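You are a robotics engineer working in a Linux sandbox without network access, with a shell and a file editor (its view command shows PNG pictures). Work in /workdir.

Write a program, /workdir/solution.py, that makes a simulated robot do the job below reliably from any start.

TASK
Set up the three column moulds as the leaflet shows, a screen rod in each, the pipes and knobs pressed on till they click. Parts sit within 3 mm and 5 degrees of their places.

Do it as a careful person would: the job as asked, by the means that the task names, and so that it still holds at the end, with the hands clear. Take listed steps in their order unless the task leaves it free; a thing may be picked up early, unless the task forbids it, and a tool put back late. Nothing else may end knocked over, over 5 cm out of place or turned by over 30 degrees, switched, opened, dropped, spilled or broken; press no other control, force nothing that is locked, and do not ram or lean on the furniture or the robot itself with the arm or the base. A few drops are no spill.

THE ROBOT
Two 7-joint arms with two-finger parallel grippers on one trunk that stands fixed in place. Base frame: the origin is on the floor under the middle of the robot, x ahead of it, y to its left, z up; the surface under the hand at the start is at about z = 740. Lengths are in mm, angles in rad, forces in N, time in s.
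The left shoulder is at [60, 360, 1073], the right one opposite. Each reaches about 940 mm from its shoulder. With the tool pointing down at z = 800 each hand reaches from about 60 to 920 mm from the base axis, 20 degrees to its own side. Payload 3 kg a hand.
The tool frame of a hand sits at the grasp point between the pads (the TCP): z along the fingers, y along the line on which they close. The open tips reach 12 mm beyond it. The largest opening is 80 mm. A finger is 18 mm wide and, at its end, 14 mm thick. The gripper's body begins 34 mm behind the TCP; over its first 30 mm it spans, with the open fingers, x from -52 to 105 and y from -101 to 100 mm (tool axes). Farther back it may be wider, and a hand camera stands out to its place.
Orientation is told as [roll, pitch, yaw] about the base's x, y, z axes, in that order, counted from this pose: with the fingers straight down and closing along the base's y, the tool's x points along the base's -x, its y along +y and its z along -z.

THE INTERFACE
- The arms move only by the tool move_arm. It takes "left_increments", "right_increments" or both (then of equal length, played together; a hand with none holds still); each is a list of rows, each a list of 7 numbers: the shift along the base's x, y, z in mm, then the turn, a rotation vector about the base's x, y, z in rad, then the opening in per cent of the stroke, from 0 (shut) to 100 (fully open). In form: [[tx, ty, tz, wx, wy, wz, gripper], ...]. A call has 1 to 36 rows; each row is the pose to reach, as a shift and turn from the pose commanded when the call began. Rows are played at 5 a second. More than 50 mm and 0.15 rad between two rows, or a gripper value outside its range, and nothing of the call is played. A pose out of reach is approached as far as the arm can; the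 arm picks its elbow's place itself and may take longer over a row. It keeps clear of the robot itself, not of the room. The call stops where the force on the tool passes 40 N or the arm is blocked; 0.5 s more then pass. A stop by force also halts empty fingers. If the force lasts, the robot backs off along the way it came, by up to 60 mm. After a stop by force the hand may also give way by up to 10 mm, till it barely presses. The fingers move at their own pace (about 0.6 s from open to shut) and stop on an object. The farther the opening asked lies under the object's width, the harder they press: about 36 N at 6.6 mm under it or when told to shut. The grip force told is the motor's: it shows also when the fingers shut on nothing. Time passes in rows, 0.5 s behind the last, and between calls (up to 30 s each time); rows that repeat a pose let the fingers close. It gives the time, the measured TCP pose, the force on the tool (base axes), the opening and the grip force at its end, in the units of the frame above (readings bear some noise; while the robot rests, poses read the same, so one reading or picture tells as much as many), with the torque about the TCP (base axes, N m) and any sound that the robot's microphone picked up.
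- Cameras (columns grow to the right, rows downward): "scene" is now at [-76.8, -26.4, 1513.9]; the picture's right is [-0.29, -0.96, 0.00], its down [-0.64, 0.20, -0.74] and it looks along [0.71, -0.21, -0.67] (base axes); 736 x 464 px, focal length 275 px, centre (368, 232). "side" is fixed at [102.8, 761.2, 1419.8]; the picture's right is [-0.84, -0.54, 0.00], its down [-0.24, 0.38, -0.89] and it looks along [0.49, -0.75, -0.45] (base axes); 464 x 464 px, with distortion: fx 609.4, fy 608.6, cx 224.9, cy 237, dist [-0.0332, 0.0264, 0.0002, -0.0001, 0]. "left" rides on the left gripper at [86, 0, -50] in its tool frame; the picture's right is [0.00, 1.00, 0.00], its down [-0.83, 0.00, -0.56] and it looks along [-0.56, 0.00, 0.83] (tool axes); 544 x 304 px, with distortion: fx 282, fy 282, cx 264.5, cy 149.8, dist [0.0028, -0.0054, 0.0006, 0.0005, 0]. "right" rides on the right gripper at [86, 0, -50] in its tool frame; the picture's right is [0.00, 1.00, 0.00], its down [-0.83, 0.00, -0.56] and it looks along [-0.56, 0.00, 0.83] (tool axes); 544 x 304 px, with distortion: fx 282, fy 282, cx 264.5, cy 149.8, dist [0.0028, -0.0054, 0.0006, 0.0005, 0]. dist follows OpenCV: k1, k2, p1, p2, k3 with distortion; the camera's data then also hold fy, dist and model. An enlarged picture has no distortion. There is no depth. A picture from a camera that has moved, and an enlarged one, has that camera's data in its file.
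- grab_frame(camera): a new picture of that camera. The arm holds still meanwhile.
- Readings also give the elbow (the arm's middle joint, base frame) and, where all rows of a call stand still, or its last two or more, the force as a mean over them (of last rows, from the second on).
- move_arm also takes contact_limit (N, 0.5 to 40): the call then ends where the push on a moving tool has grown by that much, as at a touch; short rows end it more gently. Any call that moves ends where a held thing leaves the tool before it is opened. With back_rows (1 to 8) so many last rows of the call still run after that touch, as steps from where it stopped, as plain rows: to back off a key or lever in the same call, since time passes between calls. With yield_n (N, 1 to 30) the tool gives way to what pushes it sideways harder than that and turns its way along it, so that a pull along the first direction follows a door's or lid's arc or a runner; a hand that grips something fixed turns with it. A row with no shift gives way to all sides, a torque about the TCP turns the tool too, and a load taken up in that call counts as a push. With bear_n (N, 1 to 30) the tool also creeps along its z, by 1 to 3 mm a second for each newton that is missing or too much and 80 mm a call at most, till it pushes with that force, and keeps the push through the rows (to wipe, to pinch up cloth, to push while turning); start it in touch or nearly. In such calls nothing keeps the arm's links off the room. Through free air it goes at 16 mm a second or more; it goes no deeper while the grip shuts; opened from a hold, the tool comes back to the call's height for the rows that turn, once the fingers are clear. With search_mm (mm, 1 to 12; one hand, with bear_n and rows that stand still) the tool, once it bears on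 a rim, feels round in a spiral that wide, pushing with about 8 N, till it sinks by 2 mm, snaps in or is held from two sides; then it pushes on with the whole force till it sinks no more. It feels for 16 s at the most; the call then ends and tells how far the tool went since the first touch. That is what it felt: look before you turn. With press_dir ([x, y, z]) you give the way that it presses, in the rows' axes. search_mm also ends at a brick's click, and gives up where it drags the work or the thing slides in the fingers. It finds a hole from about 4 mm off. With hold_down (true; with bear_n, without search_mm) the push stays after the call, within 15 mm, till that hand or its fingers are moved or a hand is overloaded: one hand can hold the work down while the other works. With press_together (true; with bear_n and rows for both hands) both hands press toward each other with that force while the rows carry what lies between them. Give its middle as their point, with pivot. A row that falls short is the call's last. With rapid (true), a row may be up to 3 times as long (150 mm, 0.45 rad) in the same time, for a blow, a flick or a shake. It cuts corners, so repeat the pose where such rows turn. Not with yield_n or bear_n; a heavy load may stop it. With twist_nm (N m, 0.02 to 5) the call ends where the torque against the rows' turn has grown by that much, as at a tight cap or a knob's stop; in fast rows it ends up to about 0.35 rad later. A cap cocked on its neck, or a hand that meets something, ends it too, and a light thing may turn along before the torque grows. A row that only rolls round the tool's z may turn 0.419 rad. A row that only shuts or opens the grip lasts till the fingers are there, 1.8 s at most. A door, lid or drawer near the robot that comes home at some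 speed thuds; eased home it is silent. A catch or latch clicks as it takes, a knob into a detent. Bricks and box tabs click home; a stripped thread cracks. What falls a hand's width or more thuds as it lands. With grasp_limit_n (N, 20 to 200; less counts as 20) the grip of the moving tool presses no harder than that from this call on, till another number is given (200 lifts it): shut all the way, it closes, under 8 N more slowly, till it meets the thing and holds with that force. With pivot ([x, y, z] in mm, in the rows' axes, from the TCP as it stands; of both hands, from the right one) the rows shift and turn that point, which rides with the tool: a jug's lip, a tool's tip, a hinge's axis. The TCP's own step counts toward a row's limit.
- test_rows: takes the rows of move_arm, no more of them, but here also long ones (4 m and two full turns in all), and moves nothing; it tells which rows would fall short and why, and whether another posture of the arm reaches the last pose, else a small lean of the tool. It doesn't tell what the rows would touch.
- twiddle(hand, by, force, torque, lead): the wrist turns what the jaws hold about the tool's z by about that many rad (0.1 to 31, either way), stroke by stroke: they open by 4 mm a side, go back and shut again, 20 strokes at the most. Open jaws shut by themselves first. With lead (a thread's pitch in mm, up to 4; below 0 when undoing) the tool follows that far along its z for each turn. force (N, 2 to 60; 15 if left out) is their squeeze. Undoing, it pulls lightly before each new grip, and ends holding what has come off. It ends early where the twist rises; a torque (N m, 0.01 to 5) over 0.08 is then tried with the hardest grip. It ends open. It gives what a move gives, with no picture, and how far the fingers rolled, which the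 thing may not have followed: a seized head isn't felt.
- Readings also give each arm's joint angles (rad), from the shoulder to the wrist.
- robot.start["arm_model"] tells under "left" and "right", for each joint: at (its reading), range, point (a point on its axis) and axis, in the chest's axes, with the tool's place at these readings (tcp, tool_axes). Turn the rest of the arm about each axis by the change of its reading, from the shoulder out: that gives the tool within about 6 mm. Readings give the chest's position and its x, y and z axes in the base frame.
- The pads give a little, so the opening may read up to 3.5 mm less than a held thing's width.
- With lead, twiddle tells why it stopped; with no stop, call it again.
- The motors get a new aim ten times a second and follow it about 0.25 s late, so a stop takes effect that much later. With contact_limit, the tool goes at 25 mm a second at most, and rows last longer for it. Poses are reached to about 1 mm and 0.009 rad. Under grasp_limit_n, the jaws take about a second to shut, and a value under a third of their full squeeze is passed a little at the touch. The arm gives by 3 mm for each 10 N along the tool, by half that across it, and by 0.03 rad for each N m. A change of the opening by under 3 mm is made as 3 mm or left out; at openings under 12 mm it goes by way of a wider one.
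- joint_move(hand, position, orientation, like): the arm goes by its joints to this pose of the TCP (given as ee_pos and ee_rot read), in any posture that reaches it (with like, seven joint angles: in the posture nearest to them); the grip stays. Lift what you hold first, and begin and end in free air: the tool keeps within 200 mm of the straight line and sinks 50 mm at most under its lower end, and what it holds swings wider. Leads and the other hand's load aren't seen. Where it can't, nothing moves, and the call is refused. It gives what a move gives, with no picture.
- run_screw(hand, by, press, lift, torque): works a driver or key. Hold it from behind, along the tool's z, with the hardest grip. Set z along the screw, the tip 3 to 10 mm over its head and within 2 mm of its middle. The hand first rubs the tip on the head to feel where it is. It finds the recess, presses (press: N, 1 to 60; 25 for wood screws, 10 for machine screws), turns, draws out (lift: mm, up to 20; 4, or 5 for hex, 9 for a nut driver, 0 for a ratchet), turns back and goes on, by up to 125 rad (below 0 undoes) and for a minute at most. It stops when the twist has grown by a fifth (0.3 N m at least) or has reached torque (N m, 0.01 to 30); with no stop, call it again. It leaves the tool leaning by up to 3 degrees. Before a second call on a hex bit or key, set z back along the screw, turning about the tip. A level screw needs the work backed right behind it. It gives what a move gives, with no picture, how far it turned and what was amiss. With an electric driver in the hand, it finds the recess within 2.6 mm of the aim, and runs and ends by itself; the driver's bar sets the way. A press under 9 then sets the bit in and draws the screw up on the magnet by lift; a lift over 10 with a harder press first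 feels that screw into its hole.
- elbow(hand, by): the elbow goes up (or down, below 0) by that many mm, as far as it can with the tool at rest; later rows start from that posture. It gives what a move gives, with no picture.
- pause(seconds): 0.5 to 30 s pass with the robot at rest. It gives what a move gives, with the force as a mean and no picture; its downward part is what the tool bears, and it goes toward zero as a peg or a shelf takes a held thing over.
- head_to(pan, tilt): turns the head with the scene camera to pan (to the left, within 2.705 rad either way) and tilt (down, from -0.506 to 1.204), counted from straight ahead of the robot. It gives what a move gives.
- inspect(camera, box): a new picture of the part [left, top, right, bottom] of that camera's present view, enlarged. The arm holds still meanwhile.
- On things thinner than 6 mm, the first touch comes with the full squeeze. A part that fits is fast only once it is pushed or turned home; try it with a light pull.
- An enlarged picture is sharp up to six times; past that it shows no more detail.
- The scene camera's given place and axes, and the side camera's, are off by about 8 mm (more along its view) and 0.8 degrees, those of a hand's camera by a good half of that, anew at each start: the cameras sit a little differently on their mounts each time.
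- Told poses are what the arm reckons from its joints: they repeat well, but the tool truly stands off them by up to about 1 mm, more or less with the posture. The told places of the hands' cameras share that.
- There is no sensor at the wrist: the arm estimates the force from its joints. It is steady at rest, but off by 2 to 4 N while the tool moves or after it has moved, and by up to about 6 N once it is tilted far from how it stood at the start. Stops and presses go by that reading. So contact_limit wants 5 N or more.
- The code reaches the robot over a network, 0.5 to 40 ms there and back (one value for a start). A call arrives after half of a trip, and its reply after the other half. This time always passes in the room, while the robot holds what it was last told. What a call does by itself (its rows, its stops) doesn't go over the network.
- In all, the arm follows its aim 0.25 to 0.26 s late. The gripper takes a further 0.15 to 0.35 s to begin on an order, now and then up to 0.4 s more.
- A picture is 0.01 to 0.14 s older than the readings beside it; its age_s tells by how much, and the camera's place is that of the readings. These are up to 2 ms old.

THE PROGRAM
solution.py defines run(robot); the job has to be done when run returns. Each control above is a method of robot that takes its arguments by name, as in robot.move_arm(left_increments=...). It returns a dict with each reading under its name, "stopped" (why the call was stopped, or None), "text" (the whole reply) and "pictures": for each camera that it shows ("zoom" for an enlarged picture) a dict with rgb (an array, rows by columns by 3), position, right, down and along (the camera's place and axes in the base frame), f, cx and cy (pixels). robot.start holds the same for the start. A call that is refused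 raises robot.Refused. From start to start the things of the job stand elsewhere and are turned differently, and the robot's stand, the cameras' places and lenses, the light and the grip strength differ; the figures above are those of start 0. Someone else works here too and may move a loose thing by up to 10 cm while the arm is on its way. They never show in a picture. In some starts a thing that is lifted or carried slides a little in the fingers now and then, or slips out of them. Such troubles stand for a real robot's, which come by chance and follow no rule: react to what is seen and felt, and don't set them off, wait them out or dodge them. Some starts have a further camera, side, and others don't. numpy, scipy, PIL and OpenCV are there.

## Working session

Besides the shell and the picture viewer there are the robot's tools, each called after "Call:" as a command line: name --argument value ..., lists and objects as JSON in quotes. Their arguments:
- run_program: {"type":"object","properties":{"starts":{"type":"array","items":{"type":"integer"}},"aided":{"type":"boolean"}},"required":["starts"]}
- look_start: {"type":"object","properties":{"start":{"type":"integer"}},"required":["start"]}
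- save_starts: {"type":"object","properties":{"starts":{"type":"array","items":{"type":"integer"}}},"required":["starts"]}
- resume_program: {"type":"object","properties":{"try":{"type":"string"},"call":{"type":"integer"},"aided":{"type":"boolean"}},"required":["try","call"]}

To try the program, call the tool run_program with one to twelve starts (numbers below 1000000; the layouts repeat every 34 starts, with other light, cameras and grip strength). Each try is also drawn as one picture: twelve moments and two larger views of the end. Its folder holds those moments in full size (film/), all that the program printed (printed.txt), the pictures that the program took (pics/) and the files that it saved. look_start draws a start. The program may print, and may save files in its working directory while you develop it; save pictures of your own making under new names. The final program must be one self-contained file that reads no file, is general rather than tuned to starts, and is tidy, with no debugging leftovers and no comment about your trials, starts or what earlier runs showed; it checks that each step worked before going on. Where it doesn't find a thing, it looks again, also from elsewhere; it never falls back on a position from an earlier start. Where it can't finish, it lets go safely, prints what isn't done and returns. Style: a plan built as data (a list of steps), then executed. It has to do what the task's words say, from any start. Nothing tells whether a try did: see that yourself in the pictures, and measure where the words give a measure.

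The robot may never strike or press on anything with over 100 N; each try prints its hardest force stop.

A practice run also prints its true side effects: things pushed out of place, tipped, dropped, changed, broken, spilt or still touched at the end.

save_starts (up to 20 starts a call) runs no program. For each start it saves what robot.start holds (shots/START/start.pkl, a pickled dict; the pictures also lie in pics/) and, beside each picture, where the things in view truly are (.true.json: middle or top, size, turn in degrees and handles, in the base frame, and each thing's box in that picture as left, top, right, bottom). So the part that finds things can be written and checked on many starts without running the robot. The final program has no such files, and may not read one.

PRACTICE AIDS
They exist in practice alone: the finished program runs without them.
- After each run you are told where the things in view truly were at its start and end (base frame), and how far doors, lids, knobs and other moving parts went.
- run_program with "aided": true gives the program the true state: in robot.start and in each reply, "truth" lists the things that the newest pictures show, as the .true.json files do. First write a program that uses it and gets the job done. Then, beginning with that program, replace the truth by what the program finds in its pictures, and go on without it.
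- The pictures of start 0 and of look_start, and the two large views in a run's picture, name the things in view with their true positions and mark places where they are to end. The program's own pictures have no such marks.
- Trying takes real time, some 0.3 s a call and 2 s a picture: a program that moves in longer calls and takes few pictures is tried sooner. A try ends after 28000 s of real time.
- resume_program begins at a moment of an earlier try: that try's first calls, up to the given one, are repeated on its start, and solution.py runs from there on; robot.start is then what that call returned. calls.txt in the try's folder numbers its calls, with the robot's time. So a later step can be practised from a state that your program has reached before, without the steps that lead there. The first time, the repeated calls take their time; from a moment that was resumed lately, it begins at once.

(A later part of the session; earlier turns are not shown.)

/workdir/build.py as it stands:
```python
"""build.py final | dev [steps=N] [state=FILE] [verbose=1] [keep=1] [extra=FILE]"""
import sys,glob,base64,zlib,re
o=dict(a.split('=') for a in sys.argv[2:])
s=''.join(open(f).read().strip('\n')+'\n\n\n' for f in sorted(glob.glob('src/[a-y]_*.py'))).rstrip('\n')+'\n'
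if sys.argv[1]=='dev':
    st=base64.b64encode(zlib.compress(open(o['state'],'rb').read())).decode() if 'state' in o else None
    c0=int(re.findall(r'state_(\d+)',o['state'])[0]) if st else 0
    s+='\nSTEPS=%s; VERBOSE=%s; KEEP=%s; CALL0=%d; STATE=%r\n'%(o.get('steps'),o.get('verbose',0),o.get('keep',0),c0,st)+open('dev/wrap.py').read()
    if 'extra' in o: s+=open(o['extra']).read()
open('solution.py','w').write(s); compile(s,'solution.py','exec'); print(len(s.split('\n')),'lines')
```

```bash
cd /workdir && cut -c1-200 runs/056_start288/log.txt | grep -v "Not done"
```

```text
 237     0 == STEP 6 yoke 0
 237     0    missing ['yoke'] focus [ 740. -280.  850.]
 239   393    suspects yoke ['[ 775.76 -311.55  772.13] 68 (0.78 0.80)'] cpu 3
 245   403    identify yoke True [ 778.85 -311.66  769.89] tilt 57 head -180 rate 0.88 3 true[778.0, -311.0, 770.0] tilt 57 d=[ 0.85 -0.66 -0.11] cpu 14
 245   403    still missing [] adopted 0
 245   403       tilted pipe yoke [778.0, -311.0, 770.0] 57
 245   403 fetch right yoke [ 783.05 -311.64] lean 0.47 hold 31 0.0 [ 672. -184.] cost 119
 247   420    sight [0. 0.] 0.21 0.76 true[778.0, -311.0, 770.0] tilt 57 d=[ 0.85 -0.66 -0.11]
 249   423    sight [0.78 0.07] 0.36 0.86 true[778.0, -311.0, 770.0] tilt 57 d=[ 1.63 -0.59 -0.11]
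 251   427    lower True F [2.  1.4 3.6] tcp [ 769.37 -271.43  776.5 ] w 48.9
 252   429    held [ 0.29 -0.   -0.01] [-0.  0. -0.] w 29.6 grip 33.6 q [ 0.04  0.86 -0.01  1.75 -0.87  0.01  0.91] bend -0.06
 254   435    inhand [-3.37 -2.22  2.7 ] [-56.  99.   1.] 0.38 0.99 true[668.0, -185.0, 781.0] tilt 7 d=[ 0.51 -0.49 -0.26]
 256   437    lower True F [-0.8  0.9  5.2] tcp [ 655.17 -147.93  755.8 ] w 29.6
 256   437    let go F [-0.8  0.9  5.2] tcp [ 655.17 -147.93  755.8 ] w 29.6 bend 1.10 q [-0.05  0.99  0.52  1.47 -0.54  1.19  0.13]
 258   441 fetch right yoke [ 672. -184.] lean 0.00 hold 66 0.0 final cost 53
 260   445    sight [ 1.12 -0.06] 0.72 0.74 true[672.0, -183.0, 745.0] tilt 0 d=[ 1.12 -1.06  0.  ]
 262   447    sight [-0.51  0.38] 0.44 0.89 true[672.0, -183.0, 745.0] tilt 0 d=[ 0.61 -0.68  0.  ]
 264   450    lower True F [1.1 1.7 2.2] tcp [ 673.27 -184.03  754.  ] w 79.6
 265   452    held [-0.75 -0.04 -0.7 ] [-3.  3.  4.] w 63.6 grip 33.8 q [-0.39  0.97  0.71  1.77 -0.89  0.76 -1.3 ] bend 0.55
 267   455    inhand [-0.14 -0.37 -0.52] [-6. -1.  1.] 0.23 0.97 true[824.0, -310.0, 911.0] tilt 0 d=[ 0.78 -0.71 -0.02]
 267   455    aim [-0.41 -0.63  0.05] ['0.25 1.00', '0.31 0.65', '0.38 0.32']
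 271   460    lined F [-0.1  1.8  2.8] foot [ 0.24 -0.54 52.43] tilt 5 w 63.6
 272   466    thread True dT [ 0.1   0.04 -0.01] dF [ 1.  -0.3 -1.1] F [0.9 1.5 1.7] foot [ 0.13 -0.46 41.53] tilt 2 w 63.6
 273   468    lower True F [-1.5 -0.7  2.1] foot [ 0.13 -0.26  5.13] tilt 2 w 63.6
 273   468    let go F [-1.5 -0.7  2.1] foot [ 0.13 -0.26  5.13] tilt 2 w 63.6 bend 1.02 q [-0.34  1.09  0.67  1.12 -0.65  1.12 -1.25]
 276   471    seat [-0.12 -0.64 -0.32] [3. 0. 2.] 0.11 0.95 true[825.0, -311.0, 835.0] tilt 0 d=[ 0.94 -0.22 -0.32]
 278   476    UNTWIST right [-1.   -0.37  0.68  2.35  0.26  1.09 -0.47] > [-0.29 -0.28  0.02  2.36  0.01  1.06 -0.27] tool moved [ 0.3 -0.3 -1. ]
 278   476 PRINT END placed 7 real 139 s cpu 21
```

```bash
cd /workdir && rm -rf src_056 && cp -r src src_056 && python build.py dev
```

```text
2020 lines
```

Call:
run_program --starts '[306,307,308,309,310,311,312,313,314,315,316,317]' --aided true

```text
start 306: the program ran to its end; ended at 535 s after 342 calls; force stops 0; side effects: none; picture: runs/057_start306/film.png
truly, at the start (base frame, mm): foot bung middle [619.0, 35.0, 757.0], turned -112.0 degrees; flower screen rod middle [631.0, -514.0, 811.0], turned -110.0 degrees; guide lid middle [641.0, -611.0, 750.0], turned -61.0 degrees; foot bung middle [737.0, -23.0, 757.0], turned -91.0 degrees; flower screen rod middle [727.0, -518.0, 811.0], turned -84.0 degrees; guide lid middle [754.0, -614.0, 750.0], turned -88.0 degrees; foot bung middle [885.0, 38.0, 757.0], turned -83.0 degrees; flower screen rod middle [814.0, -512.0, 811.0], turned -106.0 degrees; guide lid middle [830.0, -626.0, 750.0], turned -91.0 degrees; pipe yoke middle [692.0, -325.0, 745.0], turned -85.0 degrees; mould pipe middle [641.0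, -87.0, 795.0], turned 27.0 degrees; pull knob middle [608.0, -211.0, 751.0], turned 18.0 degrees; mould pipe middle [727.0, -110.0, 795.0], turned 2.0 degrees; pull knob middle [598.0, -280.0, 751.0], turned -6.0 degrees; mould pipe middle [847.0, -107.0, 795.0], turned 19.0 degrees; pull knob middle [612.0, -373.0, 751.0], turned -5.0 degrees
truly, at the end (base frame, mm): foot bung middle [826.0, -231.0, 765.0], turned -129.0 degrees; flower screen rod middle [826.0, -232.0, 853.0], turned -89.0 degrees; guide lid middle [826.0, -231.0, 882.0], turned -65.0 degrees; foot bung middle [825.0, -310.0, 765.0], turned -83.0 degrees; flower screen rod middle [825.0, -310.0, 853.0], turned -69.0 degrees; guide lid middle [825.0, -309.0, 882.0], turned -61.0 degrees; foot bung middle [825.0, -391.0, 765.0], turned -161.0 degrees; flower screen rod middle [825.0, -391.0, 853.0], turned -62.0 degrees; guide lid middle [825.0, -391.0, 882.0], turned -109.0 degrees; pipe yoke middle [825.0, -310.0, 835.0], turned -90.0 degrees; mould pipe middle [826.0, -231.0, 825.0], turned 53.0 degrees; pull knob middle [825.0, -310.0, 923.0], turned -15.0 degrees; mould pipe middle [825.0, -310.0, 825.0], turned 48.0 degrees; pull knob middle [825.0, -391.0, 923.0], turned -14.0 degrees; mould pipe middle [825.0, -391.0, 825.0], turned 34.0 degrees; pull knob middle [826.0, -232.0, 923.0], turned 5.0 degrees
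END placed 16 real 948 s cpu 54

start 307: the program ran to its end; ended at 626 s after 403 calls; force stops 0; side effects: none; picture: runs/057_start307/film.png
truly, at the start (base frame, mm): foot bung middle [652.0, 20.0, 757.0], turned -95.0 degrees; flower screen rod middle [612.0, -464.0, 811.0], turned -124.0 degrees; guide lid middle [657.0, -616.0, 750.0], turned -98.0 degrees; foot bung middle [734.0, 3.0, 757.0], turned -91.0 degrees; flower screen rod middle [745.0, -499.0, 811.0], turned -100.0 degrees; guide lid middle [748.0, -595.0, 750.0], turned -79.0 degrees; foot bung middle [884.0, 32.0, 757.0], turned -92.0 degrees; flower screen rod middle [834.0, -482.0, 811.0], turned -116.0 degrees; guide lid middle [838.0, -606.0, 750.0], turned -85.0 degrees; pipe yoke middle [706.0, -311.0, 745.0], turned -84.0 degrees; mould pipe middle [609.0, -144.0, 795.0], turned -30.0 degrees; pull knob middle [593.0, -253.0, 751.0], turned -7.0 degrees; mould pipe middle [735.0, -116.0, 795.0], turned -6.0 degrees; pull knob middle [612.0, -328.0, 751.0], turned 10.0 degrees; mould pipe middle [849.0, -65.0, 795.0], turned -3.0 degrees; pull knob middle [623.0, -397.0, 751.0], turned 8.0 degrees
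truly, at the end (base frame, mm): foot bung middle [824.0, -230.0, 765.0], turned -82.0 degrees; flower screen rod middle [824.0, -230.0, 853.0], turned -109.0 degrees; guide lid middle [824.0, -230.0, 882.0], turned -98.0 degrees; foot bung middle [825.0, -310.0, 765.0], turned -89.0 degrees; flower screen rod middle [824.0, -310.0, 853.0], turned -101.0 degrees; guide lid middle [825.0, -310.0, 882.0], turned -130.0 degrees; foot bung middle [825.0, -390.0, 765.0], turned -154.0 degrees; flower screen rod middle [825.0, -390.0, 853.0], turned -33.0 degrees; guide lid middle [825.0, -390.0, 882.0], turned -105.0 degrees; pipe yoke middle [825.0, -310.0, 835.0], turned -90.0 degrees; mould pipe middle [825.0, -390.0, 825.0], turned -89.0 degrees; pull knob middle [824.0, -230.0, 923.0], turned 25.0 degrees; mould pipe middle [824.0, -230.0, 825.0], turned 24.0 degrees; pull knob middle [825.0, -390.0, 923.0], turned 4.0 degrees; mould pipe middle [825.0, -310.0, 825.0], turned -53.0 degrees; pull knob middle [824.0, -310.0, 923.0], turned 55.0 degrees
Trying again, as a part is not where it was.
Trying again, as the bung left the fingers.
Trying again, as the lid left the fingers.
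END placed 16 real 994 s cpu 66

start 308: the program ran to its end; ended at 521 s after 352 calls; force stops 0; side effects: none; picture: runs/057_start308/film.png
truly, at the start (base frame, mm): foot bung middle [643.0, -3.0, 757.0], turned -66.0 degrees; flower screen rod middle [650.0, -484.0, 811.0], turned -107.0 degrees; guide lid middle [644.0, -663.0, 750.0], turned -102.0 degrees; foot bung middle [733.0, 26.0, 757.0], turned -101.0 degrees; flower screen rod middle [706.0, -553.0, 811.0], turned -104.0 degrees; guide lid middle [744.0, -631.0, 750.0], turned -82.0 degrees; foot bung middle [839.0, -3.0, 757.0], turned -105.0 degrees; flower screen rod middle [829.0, -488.0, 811.0], turned -106.0 degrees; guide lid middle [823.0, -586.0, 750.0], turned -93.0 degrees; pipe yoke middle [733.0, -341.0, 745.0], turned -88.0 degrees; mould pipe middle [611.0, -170.0, 795.0], turned 4.0 degrees; pull knob middle [702.0, -169.0, 751.0], turned -16.0 degrees; mould pipe middle [754.0, -95.0, 795.0], turned 24.0 degrees; pull knob middle [612.0, -284.0, 751.0], turned -11.0 degrees; mould pipe middle [861.0, -137.0, 795.0], turned -14.0 degrees; pull knob middle [586.0, -373.0, 751.0], turned 9.0 degrees
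truly, at the end (base frame, mm): foot bung middle [825.0, -230.0, 765.0], turned -126.0 degrees; flower screen rod middle [824.0, -311.0, 853.0], turned -99.0 degrees; guide lid middle [825.0, -390.0, 882.0], turned -89.0 degrees; foot bung middle [825.0, -310.0, 765.0], turned -144.0 degrees; flower screen rod middle [825.0, -230.0, 853.0], turned -80.0 degrees; guide lid middle [825.0, -311.0, 882.0], turned -89.0 degrees; foot bung middle [825.0, -390.0, 765.0], turned -136.0 degrees; flower screen rod middle [824.0, -390.0, 853.0], turned -39.0 degrees; guide lid middle [825.0, -230.0, 882.0], turned -49.0 degrees; pipe yoke middle [825.0, -310.0, 835.0], turned 90.0 degrees; mould pipe middle [825.0, -310.0, 825.0], turned 39.0 degrees; pull knob middle [824.0, -311.0, 923.0], turned -24.0 degrees; mould pipe middle [825.0, -230.0, 825.0], turned 62.0 degrees; pull knob middle [825.0, -230.0, 923.0], turned -12.0 degrees; mould pipe middle [825.0, -390.0, 825.0], turned 16.0 degrees; pull knob middle [824.0, -390.0, 923.0], turned 10.0 degrees
END placed 16 real 842 s cpu 40

start 309: the program ran to its end; ended at 643 s after 411 calls; force stops 0; side effects: none; picture: runs/057_start309/film.png
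truly, at the start (base frame, mm): foot bung middle [621.0, 18.0, 757.0], turned -122.0 degrees; flower screen rod middle [639.0, -537.0, 811.0], turned -75.0 degrees; guide lid middle [637.0, -656.0, 750.0], turned -93.0 degrees; foot bung middle [731.0, -13.0, 757.0], turned -92.0 degrees; flower screen rod middle [635.0, -460.0, 811.0], turned -82.0 degrees; guide lid middle [726.0, -616.0, 750.0], turned -77.0 degrees; foot bung middle [859.0, -7.0, 757.0], turned -108.0 degrees; flower screen rod middle [807.0, -536.0, 811.0], turned -116.0 degrees; guide lid middle [825.0, -623.0, 750.0], turned -81.0 degrees; pipe yoke middle [736.0, -308.0, 745.0], turned -89.0 degrees; mould pipe middle [627.0, -83.0, 795.0], turned -9.0 degrees; pull knob middle [670.0, -193.0, 751.0], turned -5.0 degrees; mould pipe middle [737.0, -108.0, 795.0], turned 27.0 degrees; pull knob middle [591.0, -214.0, 751.0], turned -3.0 degrees; mould pipe middle [840.0, -121.0, 795.0], turned 5.0 degrees; pull knob middle [639.0, -369.0, 751.0], turned -23.0 degrees
truly, at the end (base frame, mm): foot bung middle [825.0, -230.0, 765.0], turned -141.0 degrees; flower screen rod middle [825.0, -310.0, 853.0], turned -23.0 degrees; guide lid middle [825.0, -391.0, 882.0], turned -44.0 degrees; foot bung middle [825.0, -310.0, 765.0], turned -113.0 degrees; flower screen rod middle [825.0, -390.0, 853.0], turned -75.0 degrees; guide lid middle [825.0, -230.0, 882.0], turned -26.0 degrees; foot bung middle [825.0, -390.0, 765.0], turned -155.0 degrees; flower screen rod middle [824.0, -230.0, 853.0], turned -132.0 degrees; guide lid middle [825.0, -310.0, 882.0], turned -21.0 degrees; pipe yoke middle [825.0, -310.0, 835.0], turned -90.0 degrees; mould pipe middle [825.0, -230.0, 825.0], turned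 20.0 degrees; pull knob middle [825.0, -390.0, 923.0], turned -21.0 degrees; mould pipe middle [825.0, -310.0, 825.0], turned 78.0 degrees; pull knob middle [825.0, -310.0, 923.0], turned -19.0 degrees; mould pipe middle [825.0, -390.0, 825.0], turned 15.0 degrees; pull knob middle [824.0, -230.0, 923.0], turned -16.0 degrees
Trying again, as the bung left the fingers.
Trying again, as a part is not where it was.
Trying again, as the lid left the fingers.
END placed 16 real 1040 s cpu 66

start 310: the program ran to its end; ended at 560 s after 377 calls; force stops 0; side effects: none; picture: runs/057_start310/film.png
truly, at the start (base frame, mm): foot bung middle [635.0, 13.0, 757.0], turned -80.0 degrees; flower screen rod middle [604.0, -423.0, 811.0], turned -84.0 degrees; guide lid middle [622.0, -602.0, 750.0], turned -65.0 degrees; foot bung middle [727.0, 18.0, 757.0], turned -76.0 degrees; flower screen rod middle [693.0, -505.0, 811.0], turned -101.0 degrees; guide lid middle [746.0, -648.0, 750.0], turned -62.0 degrees; foot bung middle [857.0, -8.0, 757.0], turned -103.0 degrees; flower screen rod middle [796.0, -563.0, 811.0], turned -68.0 degrees; guide lid middle [854.0, -637.0, 750.0], turned -85.0 degrees; pipe yoke middle [703.0, -314.0, 745.0], turned -80.0 degrees; mould pipe middle [644.0, -88.0, 795.0], turned 19.0 degrees; pull knob middle [603.0, -244.0, 751.0], turned 25.0 degrees; mould pipe middle [758.0, -119.0, 795.0], turned 18.0 degrees; pull knob middle [598.0, -311.0, 751.0], turned 3.0 degrees; mould pipe middle [835.0, -88.0, 795.0], turned 15.0 degrees; pull knob middle [598.0, -370.0, 751.0], turned -7.0 degrees
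truly, at the end (base frame, mm): foot bung middle [824.0, -310.0, 765.0], turned -95.0 degrees; flower screen rod middle [823.0, -231.0, 853.0], turned -70.0 degrees; guide lid middle [824.0, -231.0, 882.0], turned -78.0 degrees; foot bung middle [824.0, -231.0, 765.0], turned -17.0 degrees; flower screen rod middle [824.0, -310.0, 853.0], turned -93.0 degrees; guide lid middle [824.0, -310.0, 882.0], turned -24.0 degrees; foot bung middle [825.0, -389.0, 765.0], turned -163.0 degrees; flower screen rod middle [825.0, -390.0, 853.0], turned -53.0 degrees; guide lid middle [825.0, -390.0, 882.0], turned -109.0 degrees; pipe yoke middle [824.0, -310.0, 835.0], turned -90.0 degrees; mould pipe middle [824.0, -231.0, 825.0], turned 48.0 degrees; pull knob middle [823.0, -231.0, 923.0], turned -12.0 degrees; mould pipe middle [824.0, -310.0, 825.0], turned 88.0 degrees; pull knob middle [824.0, -310.0, 923.0], turned -53.0 degrees; mould pipe middle [825.0, -389.0, 825.0], turned 22.0 degrees; pull knob middle [825.0, -390.0, 923.0], turned -6.0 degrees
END placed 16 real 919 s cpu 42

start 311: the program ran to its end; ended at 685 s after 453 calls; force stops 0; side effects: none; picture: runs/057_start311/film.png
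truly, at the start (base frame, mm): foot bung middle [657.0, -25.0, 757.0], turned -95.0 degrees; flower screen rod middle [656.0, -547.0, 811.0], turned -91.0 degrees; guide lid middle [606.0, -636.0, 750.0], turned -102.0 degrees; foot bung middle [735.0, 16.0, 757.0], turned -98.0 degrees; flower screen rod middle [753.0, -513.0, 811.0], turned -111.0 degrees; guide lid middle [732.0, -618.0, 750.0], turned -103.0 degrees; foot bung middle [833.0, -8.0, 757.0], turned -70.0 degrees; flower screen rod middle [849.0, -498.0, 811.0], turned -105.0 degrees; guide lid middle [838.0, -613.0, 750.0], turned -73.0 degrees; pipe yoke middle [700.0, -328.0, 745.0], turned -91.0 degrees; mould pipe middle [667.0, -106.0, 795.0], turned 7.0 degrees; pull knob middle [622.0, -205.0, 751.0], turned -1.0 degrees; mould pipe middle [758.0, -94.0, 795.0], turned 6.0 degrees; pull knob middle [623.0, -263.0, 751.0], turned 37.0 degrees; mould pipe middle [849.0, -103.0, 795.0], turned 4.0 degrees; pull knob middle [597.0, -341.0, 751.0], turned -1.0 degrees
truly, at the end (base frame, mm): foot bung middle [825.0, -230.0, 765.0], turned 17.0 degrees; flower screen rod middle [824.0, -231.0, 853.0], turned -70.0 degrees; guide lid middle [825.0, -231.0, 882.0], turned -107.0 degrees; foot bung middle [824.0, -310.0, 765.0], turned 9.0 degrees; flower screen rod middle [823.0, -309.0, 853.0], turned -110.0 degrees; guide lid middle [824.0, -389.0, 882.0], turned 99.0 degrees; foot bung middle [825.0, -390.0, 765.0], turned -114.0 degrees; flower screen rod middle [824.0, -389.0, 853.0], turned -68.0 degrees; guide lid middle [824.0, -309.0, 882.0], turned -79.0 degrees; pipe yoke middle [824.0, -310.0, 835.0], turned -90.0 degrees; mould pipe middle [824.0, -310.0, 825.0], turned 40.0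 degrees; pull knob middle [823.0, -309.0, 923.0], turned -69.0 degrees; mould pipe middle [825.0, -230.0, 825.0], turned 46.0 degrees; pull knob middle [824.0, -389.0, 923.0], turned 24.0 degrees; mould pipe middle [825.0, -390.0, 825.0], turned 26.0 degrees; pull knob middle [824.0, -231.0, 923.0], turned -3.0 degrees
Trying again, as a part is not where it was.
Trying again, as the lid left the fingers.
Trying again, as the lid left the fingers.
END placed 16 real 1162 s cpu 62

start 312: the program ran to its end; ended at 624 s after 387 calls; force stops 0; side effects: none; picture: runs/057_start312/film.png
truly, at the start (base frame, mm): foot bung middle [614.0, 10.0, 757.0], turned -59.0 degrees; flower screen rod middle [637.0, -464.0, 811.0], turned -85.0 degrees; guide lid middle [659.0, -673.0, 750.0], turned -91.0 degrees; foot bung middle [745.0, 3.0, 757.0], turned -105.0 degrees; flower screen rod middle [737.0, -536.0, 811.0], turned -90.0 degrees; guide lid middle [634.0, -588.0, 750.0], turned -83.0 degrees; foot bung middle [866.0, -14.0, 757.0], turned -69.0 degrees; flower screen rod middle [815.0, -489.0, 811.0], turned -116.0 degrees; guide lid middle [814.0, -651.0, 750.0], turned -90.0 degrees; pipe yoke middle [714.0, -339.0, 745.0], turned -87.0 degrees; mould pipe middle [650.0, -75.0, 795.0], turned 9.0 degrees; pull knob middle [643.0, -233.0, 751.0], turned 32.0 degrees; mould pipe middle [727.0, -111.0, 795.0], turned 2.0 degrees; pull knob middle [630.0, -293.0, 751.0], turned 20.0 degrees; mould pipe middle [860.0, -113.0, 795.0], turned 27.0 degrees; pull knob middle [602.0, -347.0, 751.0], turned -5.0 degrees
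truly, at the end (base frame, mm): foot bung middle [825.0, -230.0, 765.0], turned -175.0 degrees; flower screen rod middle [824.0, -230.0, 853.0], turned -69.0 degrees; guide lid middle [825.0, -311.0, 882.0], turned -70.0 degrees; foot bung middle [824.0, -311.0, 765.0], turned -101.0 degrees; flower screen rod middle [825.0, -311.0, 853.0], turned -73.0 degrees; guide lid middle [825.0, -390.0, 882.0], turned -144.0 degrees; foot bung middle [825.0, -390.0, 765.0], turned -122.0 degrees; flower screen rod middle [825.0, -390.0, 853.0], turned 179.0 degrees; guide lid middle [825.0, -230.0, 882.0], turned -33.0 degrees; pipe yoke middle [825.0, -310.0, 835.0], turned -90.0 degrees; mould pipe middle [824.0, -311.0, 825.0], turned 38.0 degrees; pull knob middle [825.0, -311.0, 923.0], turned 0.0 degrees; mould pipe middle [825.0, -230.0, 825.0], turned 44.0 degrees; pull knob middle [825.0, -390.0, 923.0], turned 11.0 degrees; mould pipe middle [825.0, -390.0, 825.0], turned 49.0 degrees; pull knob middle [824.0, -230.0, 923.0], turned -26.0 degrees
Trying again, as a part is not where it was.
END placed 16 real 1002 s cpu 70

start 313: the program ran to its end; ended at 556 s after 354 calls; force stops 0; side effects: none; picture: runs/057_start313/film.png
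truly, at the start (base frame, mm): foot bung middle [620.0, 40.0, 757.0], turned -119.0 degrees; flower screen rod middle [648.0, -446.0, 811.0], turned -67.0 degrees; guide lid middle [659.0, -621.0, 750.0], turned -101.0 degrees; foot bung middle [711.0, -26.0, 757.0], turned -101.0 degrees; flower screen rod middle [707.0, -532.0, 811.0], turned -119.0 degrees; guide lid middle [755.0, -655.0, 750.0], turned -93.0 degrees; foot bung middle [833.0, -24.0, 757.0], turned -72.0 degrees; flower screen rod middle [840.0, -506.0, 811.0], turned -112.0 degrees; guide lid middle [865.0, -595.0, 750.0], turned -89.0 degrees; pipe yoke middle [741.0, -308.0, 745.0], turned -92.0 degrees; mould pipe middle [627.0, -155.0, 795.0], turned 9.0 degrees; pull knob middle [591.0, -231.0, 751.0], turned -32.0 degrees; mould pipe middle [716.0, -100.0, 795.0], turned 0.0 degrees; pull knob middle [618.0, -318.0, 751.0], turned 3.0 degrees; mould pipe middle [809.0, -107.0, 795.0], turned -19.0 degrees; pull knob middle [659.0, -390.0, 751.0], turned 2.0 degrees
truly, at the end (base frame, mm): foot bung middle [825.0, -231.0, 765.0], turned -152.0 degrees; flower screen rod middle [824.0, -231.0, 853.0], turned -52.0 degrees; guide lid middle [825.0, -231.0, 882.0], turned -101.0 degrees; foot bung middle [825.0, -309.0, 765.0], turned -19.0 degrees; flower screen rod middle [824.0, -310.0, 853.0], turned -98.0 degrees; guide lid middle [825.0, -310.0, 882.0], turned -44.0 degrees; foot bung middle [825.0, -390.0, 765.0], turned -130.0 degrees; flower screen rod middle [824.0, -390.0, 853.0], turned -75.0 degrees; guide lid middle [824.0, -390.0, 882.0], turned -124.0 degrees; pipe yoke middle [824.0, -311.0, 835.0], turned -90.0 degrees; mould pipe middle [825.0, -309.0, 825.0],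 turned 44.0 degrees; pull knob middle [824.0, -390.0, 923.0], turned -49.0 degrees; mould pipe middle [825.0, -231.0, 825.0], turned 27.0 degrees; pull knob middle [824.0, -310.0, 923.0], turned -1.0 degrees; mould pipe middle [825.0, -390.0, 825.0], turned -40.0 degrees; pull knob middle [824.0, -231.0, 923.0], turned 11.0 degrees
END placed 16 real 967 s cpu 55

start 314: the program ran to its end; ended at 532 s after 351 calls; force stops 0; side effects: none; picture: runs/057_start314/film.png
truly, at the start (base frame, mm): foot bung middle [631.0, -1.0, 757.0], turned -88.0 degrees; flower screen rod middle [607.0, -445.0, 811.0], turned -92.0 degrees; guide lid middle [629.0, -612.0, 750.0], turned -107.0 degrees; foot bung middle [712.0, 24.0, 757.0], turned -103.0 degrees; flower screen rod middle [697.0, -518.0, 811.0], turned -108.0 degrees; guide lid middle [735.0, -628.0, 750.0], turned -114.0 degrees; foot bung middle [825.0, -9.0, 757.0], turned -65.0 degrees; flower screen rod middle [786.0, -487.0, 811.0], turned -60.0 degrees; guide lid middle [821.0, -585.0, 750.0], turned -89.0 degrees; pipe yoke middle [695.0, -316.0, 745.0], turned -95.0 degrees; mould pipe middle [654.0, -118.0, 795.0], turned -6.0 degrees; pull knob middle [600.0, -179.0, 751.0], turned 27.0 degrees; mould pipe middle [735.0, -88.0, 795.0], turned -37.0 degrees; pull knob middle [608.0, -308.0, 751.0], turned 14.0 degrees; mould pipe middle [840.0, -118.0, 795.0], turned -13.0 degrees; pull knob middle [616.0, -357.0, 751.0], turned 19.0 degrees
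truly, at the end (base frame, mm): foot bung middle [825.0, -229.0, 765.0], turned 33.0 degrees; flower screen rod middle [824.0, -229.0, 853.0], turned -75.0 degrees; guide lid middle [826.0, -388.0, 882.0], turned -162.0 degrees; foot bung middle [825.0, -310.0, 765.0], turned -132.0 degrees; flower screen rod middle [825.0, -310.0, 853.0], turned -92.0 degrees; guide lid middle [825.0, -229.0, 882.0], turned -106.0 degrees; foot bung middle [825.0, -389.0, 765.0], turned -102.0 degrees; flower screen rod middle [825.0, -389.0, 853.0], turned -89.0 degrees; guide lid middle [826.0, -310.0, 882.0], turned -43.0 degrees; pipe yoke middle [825.0, -310.0, 835.0], turned -90.0 degrees; mould pipe middle [825.0, -310.0, 825.0], turned 29.0 degrees; pull knob middle [824.0, -230.0, 923.0], turned 15.0 degrees; mould pipe middle [825.0, -229.0, 825.0], turned 0.0 degrees; pull knob middle [825.0, -389.0, 923.0], turned 7.0 degrees; mould pipe middle [825.0, -389.0, 825.0], turned 46.0 degrees; pull knob middle [825.0, -310.0, 923.0], turned 101.0 degrees
END placed 16 real 851 s cpu 40

start 315: the program ran to its end; ended at 614 s after 376 calls; force stops 0; side effects: none; picture: runs/057_start315/film.png
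truly, at the start (base frame, mm): foot bung middle [627.0, 11.0, 757.0], turned -76.0 degrees; flower screen rod middle [625.0, -507.0, 811.0], turned -83.0 degrees; guide lid middle [642.0, -613.0, 750.0], turned -92.0 degrees; foot bung middle [744.0, -12.0, 757.0], turned -98.0 degrees; flower screen rod middle [708.0, -518.0, 811.0], turned -100.0 degrees; guide lid middle [727.0, -610.0, 750.0], turned -76.0 degrees; foot bung middle [836.0, 18.0, 757.0], turned -111.0 degrees; flower screen rod middle [794.0, -520.0, 811.0], turned -99.0 degrees; guide lid middle [824.0, -603.0, 750.0], turned -92.0 degrees; pipe yoke middle [724.0, -318.0, 745.0], turned -83.0 degrees; mould pipe middle [649.0, -72.0, 795.0], turned 2.0 degrees; pull knob middle [595.0, -235.0, 751.0], turned -5.0 degrees; mould pipe middle [745.0, -106.0, 795.0], turned -5.0 degrees; pull knob middle [641.0, -221.0, 751.0], turned 19.0 degrees; mould pipe middle [816.0, -122.0, 795.0], turned 3.0 degrees; pull knob middle [588.0, -334.0, 751.0], turned -28.0 degrees
truly, at the end (base frame, mm): foot bung middle [824.0, -231.0, 765.0], turned 103.0 degrees; flower screen rod middle [824.0, -231.0, 853.0], turned -59.0 degrees; guide lid middle [825.0, -389.0, 882.0], turned -147.0 degrees; foot bung middle [825.0, -311.0, 765.0], turned -130.0 degrees; flower screen rod middle [825.0, -310.0, 853.0], turned -83.0 degrees; guide lid middle [826.0, -310.0, 882.0], turned -87.0 degrees; foot bung middle [825.0, -389.0, 765.0], turned 143.0 degrees; flower screen rod middle [825.0, -390.0, 853.0], turned -123.0 degrees; guide lid middle [824.0, -231.0, 882.0], turned -20.0 degrees; pipe yoke middle [825.0, -311.0, 835.0], turned -90.0 degrees; mould pipe middle [824.0, -231.0, 825.0], turned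 30.0 degrees; pull knob middle [825.0, -310.0, 923.0], turned -13.0 degrees; mould pipe middle [825.0, -311.0, 825.0], turned 56.0 degrees; pull knob middle [824.0, -231.0, 923.0], turned 12.0 degrees; mould pipe middle [825.0, -389.0, 825.0], turned -12.0 degrees; pull knob middle [825.0, -390.0, 923.0], turned -28.0 degrees
END placed 16 real 1037 s cpu 62

start 316: the program ran to its end; ended at 726 s after 471 calls; force stops 0; side effects: none; picture: runs/057_start316/film.png
truly, at the start (base frame, mm): foot bung middle [630.0, 16.0, 757.0], turned -69.0 degrees; flower screen rod middle [611.0, -507.0, 811.0], turned -104.0 degrees; guide lid middle [752.0, -692.0, 750.0], turned -95.0 degrees; foot bung middle [724.0, -31.0, 757.0], turned -88.0 degrees; flower screen rod middle [640.0, -438.0, 811.0], turned -109.0 degrees; guide lid middle [655.0, -600.0, 750.0], turned -60.0 degrees; foot bung middle [868.0, 18.0, 757.0], turned -82.0 degrees; flower screen rod middle [756.0, -501.0, 811.0], turned -104.0 degrees; guide lid middle [833.0, -630.0, 750.0], turned -111.0 degrees; pipe yoke middle [723.0, -308.0, 745.0], turned -89.0 degrees; mould pipe middle [612.0, -98.0, 795.0], turned 6.0 degrees; pull knob middle [589.0, -265.0, 751.0], turned -24.0 degrees; mould pipe middle [735.0, -109.0, 795.0], turned -16.0 degrees; pull knob middle [645.0, -233.0, 751.0], turned -12.0 degrees; mould pipe middle [869.0, -63.0, 795.0], turned -32.0 degrees; pull knob middle [622.0, -329.0, 751.0], turned 17.0 degrees
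truly, at the end (base frame, mm): foot bung middle [825.0, -230.0, 765.0], turned -70.0 degrees; flower screen rod middle [825.0, -391.0, 853.0], turned -87.0 degrees; guide lid middle [825.0, -390.0, 882.0], turned -73.0 degrees; foot bung middle [825.0, -310.0, 765.0], turned -30.0 degrees; flower screen rod middle [825.0, -310.0, 853.0], turned -124.0 degrees; guide lid middle [826.0, -310.0, 882.0], turned -66.0 degrees; foot bung middle [825.0, -390.0, 765.0], turned -156.0 degrees; flower screen rod middle [824.0, -230.0, 853.0], turned -106.0 degrees; guide lid middle [825.0, -229.0, 882.0], turned -66.0 degrees; pipe yoke middle [825.0, -311.0, 835.0], turned -90.0 degrees; mould pipe middle [825.0, -230.0, 825.0], turned 28.0 degrees; pull knob middle [825.0, -391.0, 923.0], turned -30.0 degrees; mould pipe middle [825.0, -310.0, 825.0], turned 39.0 degrees; pull knob middle [824.0, -230.0, 923.0], turned -15.0 degrees; mould pipe middle [825.0, -390.0, 825.0], turned 123.0 degrees; pull knob middle [825.0, -310.0, 923.0], turned 36.0 degrees
Trying again, as the pipe left the fingers.
Trying again, as the pipe left the fingers.
Trying again, as the yoke left the fingers.
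END placed 16 real 1206 s cpu 90

start 317: the program ran to its end; ended at 638 s after 421 calls; force stops 0; side effects: none; picture: runs/057_start317/film.png
truly, at the start (base frame, mm): foot bung middle [636.0, 33.0, 757.0], turned -92.0 degrees; flower screen rod middle [612.0, -456.0, 811.0], turned -69.0 degrees; guide lid middle [654.0, -614.0, 750.0], turned -90.0 degrees; foot bung middle [738.0, -11.0, 757.0], turned -93.0 degrees; flower screen rod middle [716.0, -515.0, 811.0], turned -100.0 degrees; guide lid middle [731.0, -635.0, 750.0], turned -94.0 degrees; foot bung middle [869.0, -6.0, 757.0], turned -109.0 degrees; flower screen rod middle [846.0, -482.0, 811.0], turned -109.0 degrees; guide lid middle [817.0, -659.0, 750.0], turned -107.0 degrees; pipe yoke middle [739.0, -312.0, 745.0], turned -80.0 degrees; mould pipe middle [595.0, -133.0, 795.0], turned -1.0 degrees; pull knob middle [609.0, -233.0, 751.0], turned -16.0 degrees; mould pipe middle [670.0, -107.0, 795.0], turned 16.0 degrees; pull knob middle [653.0, -240.0, 751.0], turned -1.0 degrees; mould pipe middle [882.0, -104.0, 795.0], turned 3.0 degrees; pull knob middle [645.0, -363.0, 751.0], turned -21.0 degrees
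truly, at the end (base frame, mm): foot bung middle [826.0, -231.0, 765.0], turned -101.0 degrees; flower screen rod middle [825.0, -231.0, 853.0], turned -53.0 degrees; guide lid middle [825.0, -390.0, 882.0], turned -151.0 degrees; foot bung middle [825.0, -310.0, 765.0], turned -152.0 degrees; flower screen rod middle [824.0, -310.0, 853.0], turned -70.0 degrees; guide lid middle [826.0, -231.0, 882.0], turned -80.0 degrees; foot bung middle [824.0, -390.0, 765.0], turned -126.0 degrees; flower screen rod middle [824.0, -390.0, 853.0], turned -49.0 degrees; guide lid middle [825.0, -310.0, 882.0], turned -68.0 degrees; pipe yoke middle [825.0, -311.0, 835.0], turned -90.0 degrees; mould pipe middle [825.0, -310.0, 825.0], turned 35.0 degrees; pull knob middle [824.0, -390.0, 923.0], turned -19.0 degrees; mould pipe middle [826.0, -231.0, 825.0], turned 48.0 degrees; pull knob middle [824.0, -310.0, 923.0], turned 6.0 degrees; mould pipe middle [824.0, -390.0, 825.0], turned 43.0 degrees; pull knob middle [825.0, -231.0, 923.0], turned -15.0 degrees
Trying again, as the bung left the fingers.
Trying again, as the fingers missed the bung.
Trying again, as the pipe left the fingers.
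Trying again, as the pipe left the fingers.
END placed 16 real 1031 s cpu 62
```

```bash
cd /workdir; ls runs/057_start317 | grep -v '^v0\|^state' ; grep -n -B22 -A12 "fingers missed" runs/057_start317/log.txt | cut -c1-210
```

```text
calls.txt
film
film.png
log.txt
pics
printed.txt
solution.py
33-  65   107    held [0.48 0.07 2.  ] [ 2.  2. -3.] w 42.4 grip 32.7 q [ 0.22  1.13  0.4   1.12 -0.44  0.97 -1.04] bend 0.93
34-  67   113    inhand [0.04 0.63 0.19] [ 4. -1.  1.] 0.62 1.00 true[825.0, -309.0, 801.0] tilt 0 d=[-0.31 -0.44 -0.21]
35-  67   113    aim [-0.   -0.08  0.03] ['0.40 0.98']
36-  71   117    lined F [ 1.  -0.6  1.4] foot [ 0.04 -0.07 12.56] tilt 4 w 42.4
37-  72   118    lower True F [ 1.1 -0.2  3.2] foot [ 0.39 -0.11  0.16] tilt 5 w 42.4
38-  72   118    let go F [ 1.1 -0.2  3.2] foot [ 0.39 -0.11  0.16] tilt 5 w 42.4 bend 0.96 q [-0.07  1.1   0.21  1.1  -0.23  0.96 -0.48]
39-  75   122    seat [-0.23 -0.62  0.15] [ 2. -2. -0.] 1.00 1.00 true[825.0, -310.0, 765.0] tilt 0 d=[-0.38 -0.49  0.15]
40-  75   122 == STEP 2 bung -80.0
41-  75   122 fetch left bung [869.23  -7.05] lean 0.67 hold 44 0.0 [816. -40.] cost 160
42-  80   134 left cam [-2.7  -0.2  -2.52] [ 2. -4.  7.]
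43-  82   138    sight [1.28 2.37] 1.00 1.00 true[869.0, -6.0, 757.0] tilt 0 d=[1.5  1.32 0.  ]
44-  84   141    sight [-0.32  0.3 ] 0.95 1.00 true[869.0, -6.0, 757.0] tilt 0 d=[1.19 1.63 0.  ]
45-  86   144    lower True F [ 1.6  0.2 -0.9] tcp [870.1  -4.3 779.1] w 62.1
46-  87   145    held [-0.45 -0.21  0.41] [-8.  1.  1.] w 42.9 grip 33.2 q [ 0.25  1.56  0.5   0.56 -0.84  0.45 -2.75] bend 0.34
47-  89   150    inhand [-0.24  0.53  0.1 ] [-1.  6. -1.] 0.55 1.00 true[816.0, -41.0, 791.0] tilt 0 d=[-0.26  1.86  0.2 ]
48-  91   152    lower True F [ 3.5 -1.6  0.7] tcp [816.  -40.8 779.7] w 42.9
49-  91   152    let go F [ 3.5 -1.6  0.7] tcp [816.  -40.8 779.7] w 42.9 bend 0.35 q [ 0.41  1.31  0.21  0.88 -1.07  0.62 -1.8 ]
50-  93   156 fetch right bung [816. -40.] lean 0.32 hold 44 0.0 final cost 38
51-  97   168    sight [ 1.4  -2.54] 0.95 0.97 true[816.0, -42.0, 757.0] tilt 0 d=[ 1.4  -0.54  0.  ]
52-  99   170    sight [-0.47  0.5 ] 0.89 0.98 true[816.0, -42.0, 757.0] tilt 0 d=[ 0.92 -0.04  0.  ]
53- 101   173    lower True F [-0.2 -1.   1.9] tcp [817.  -42.6 778.3] w 62.4
54- 102   175    NOGRIP F [ 0.1 -1.6  3.6] tcp [817.1 -42.7 778.7] w 48.6 aim [817.22 -42.28 778.17] q [ 0.35  1.24  0.14  0.92 -0.5   0.82  1.08]
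55: 103   176 PRINT Trying again, as the fingers missed the bung.
56- 103   176    missing ['bung'] focus [817.2 -42.1 777.6]
57- 105   180    suspects bung ['[815.57 -42.16 757.  ] 0 (1.00 0.95)'] cpu 1
58- 111   187    identify bung True [815.22 -42.71 757.  ] tilt 0 head 0 rate 0.91 3 true[815.0, -42.0, 757.0] tilt 0 d=[ 0.22 -0.71  0.  ] cpu 3
59- 111   187    still missing [] adopted 0
60- 111   187 fetch right bung [815.22 -42.71] lean 0.32 hold 44 0.0 final cost 38
61- 113   194    sight [ 1.15 -0.01] 0.95 0.96 true[815.0, -42.0, 757.0] tilt 0 d=[ 1.37 -0.72  0.  ]
62- 115   196    sight [0.11 0.38] 1.00 1.00 true[815.0, -42.0, 757.0] tilt 0 d=[ 1.48 -0.34  0.  ]
63- 117   199    lower True F [ 0.1 -1.8 -0.2] tcp [815.9 -42.7 778.5] w 61.8
64- 118   201    held [-0.19  0.07  1.3 ] [ 1. -4. -2.] w 42.4 grip 33.0 q [ 0.27  1.19  0.23  1.05 -0.51  0.67  0.67] bend 0.62
65- 120   207    inhand [0.28 0.09 0.11] [-2. -3. -0.] 0.67 1.00 true[824.0, -389.0, 800.0] tilt 0 d=[ 1.38 -0.07  0.21]
66- 120   207    aim [ 1.03 -0.26  0.06] ['0.40 0.94']
67- 124   211    lined F [ 0.1 -0.5  0.9] foot [ 0.19 -0.64 13.05] tilt 4 w 42.4
```

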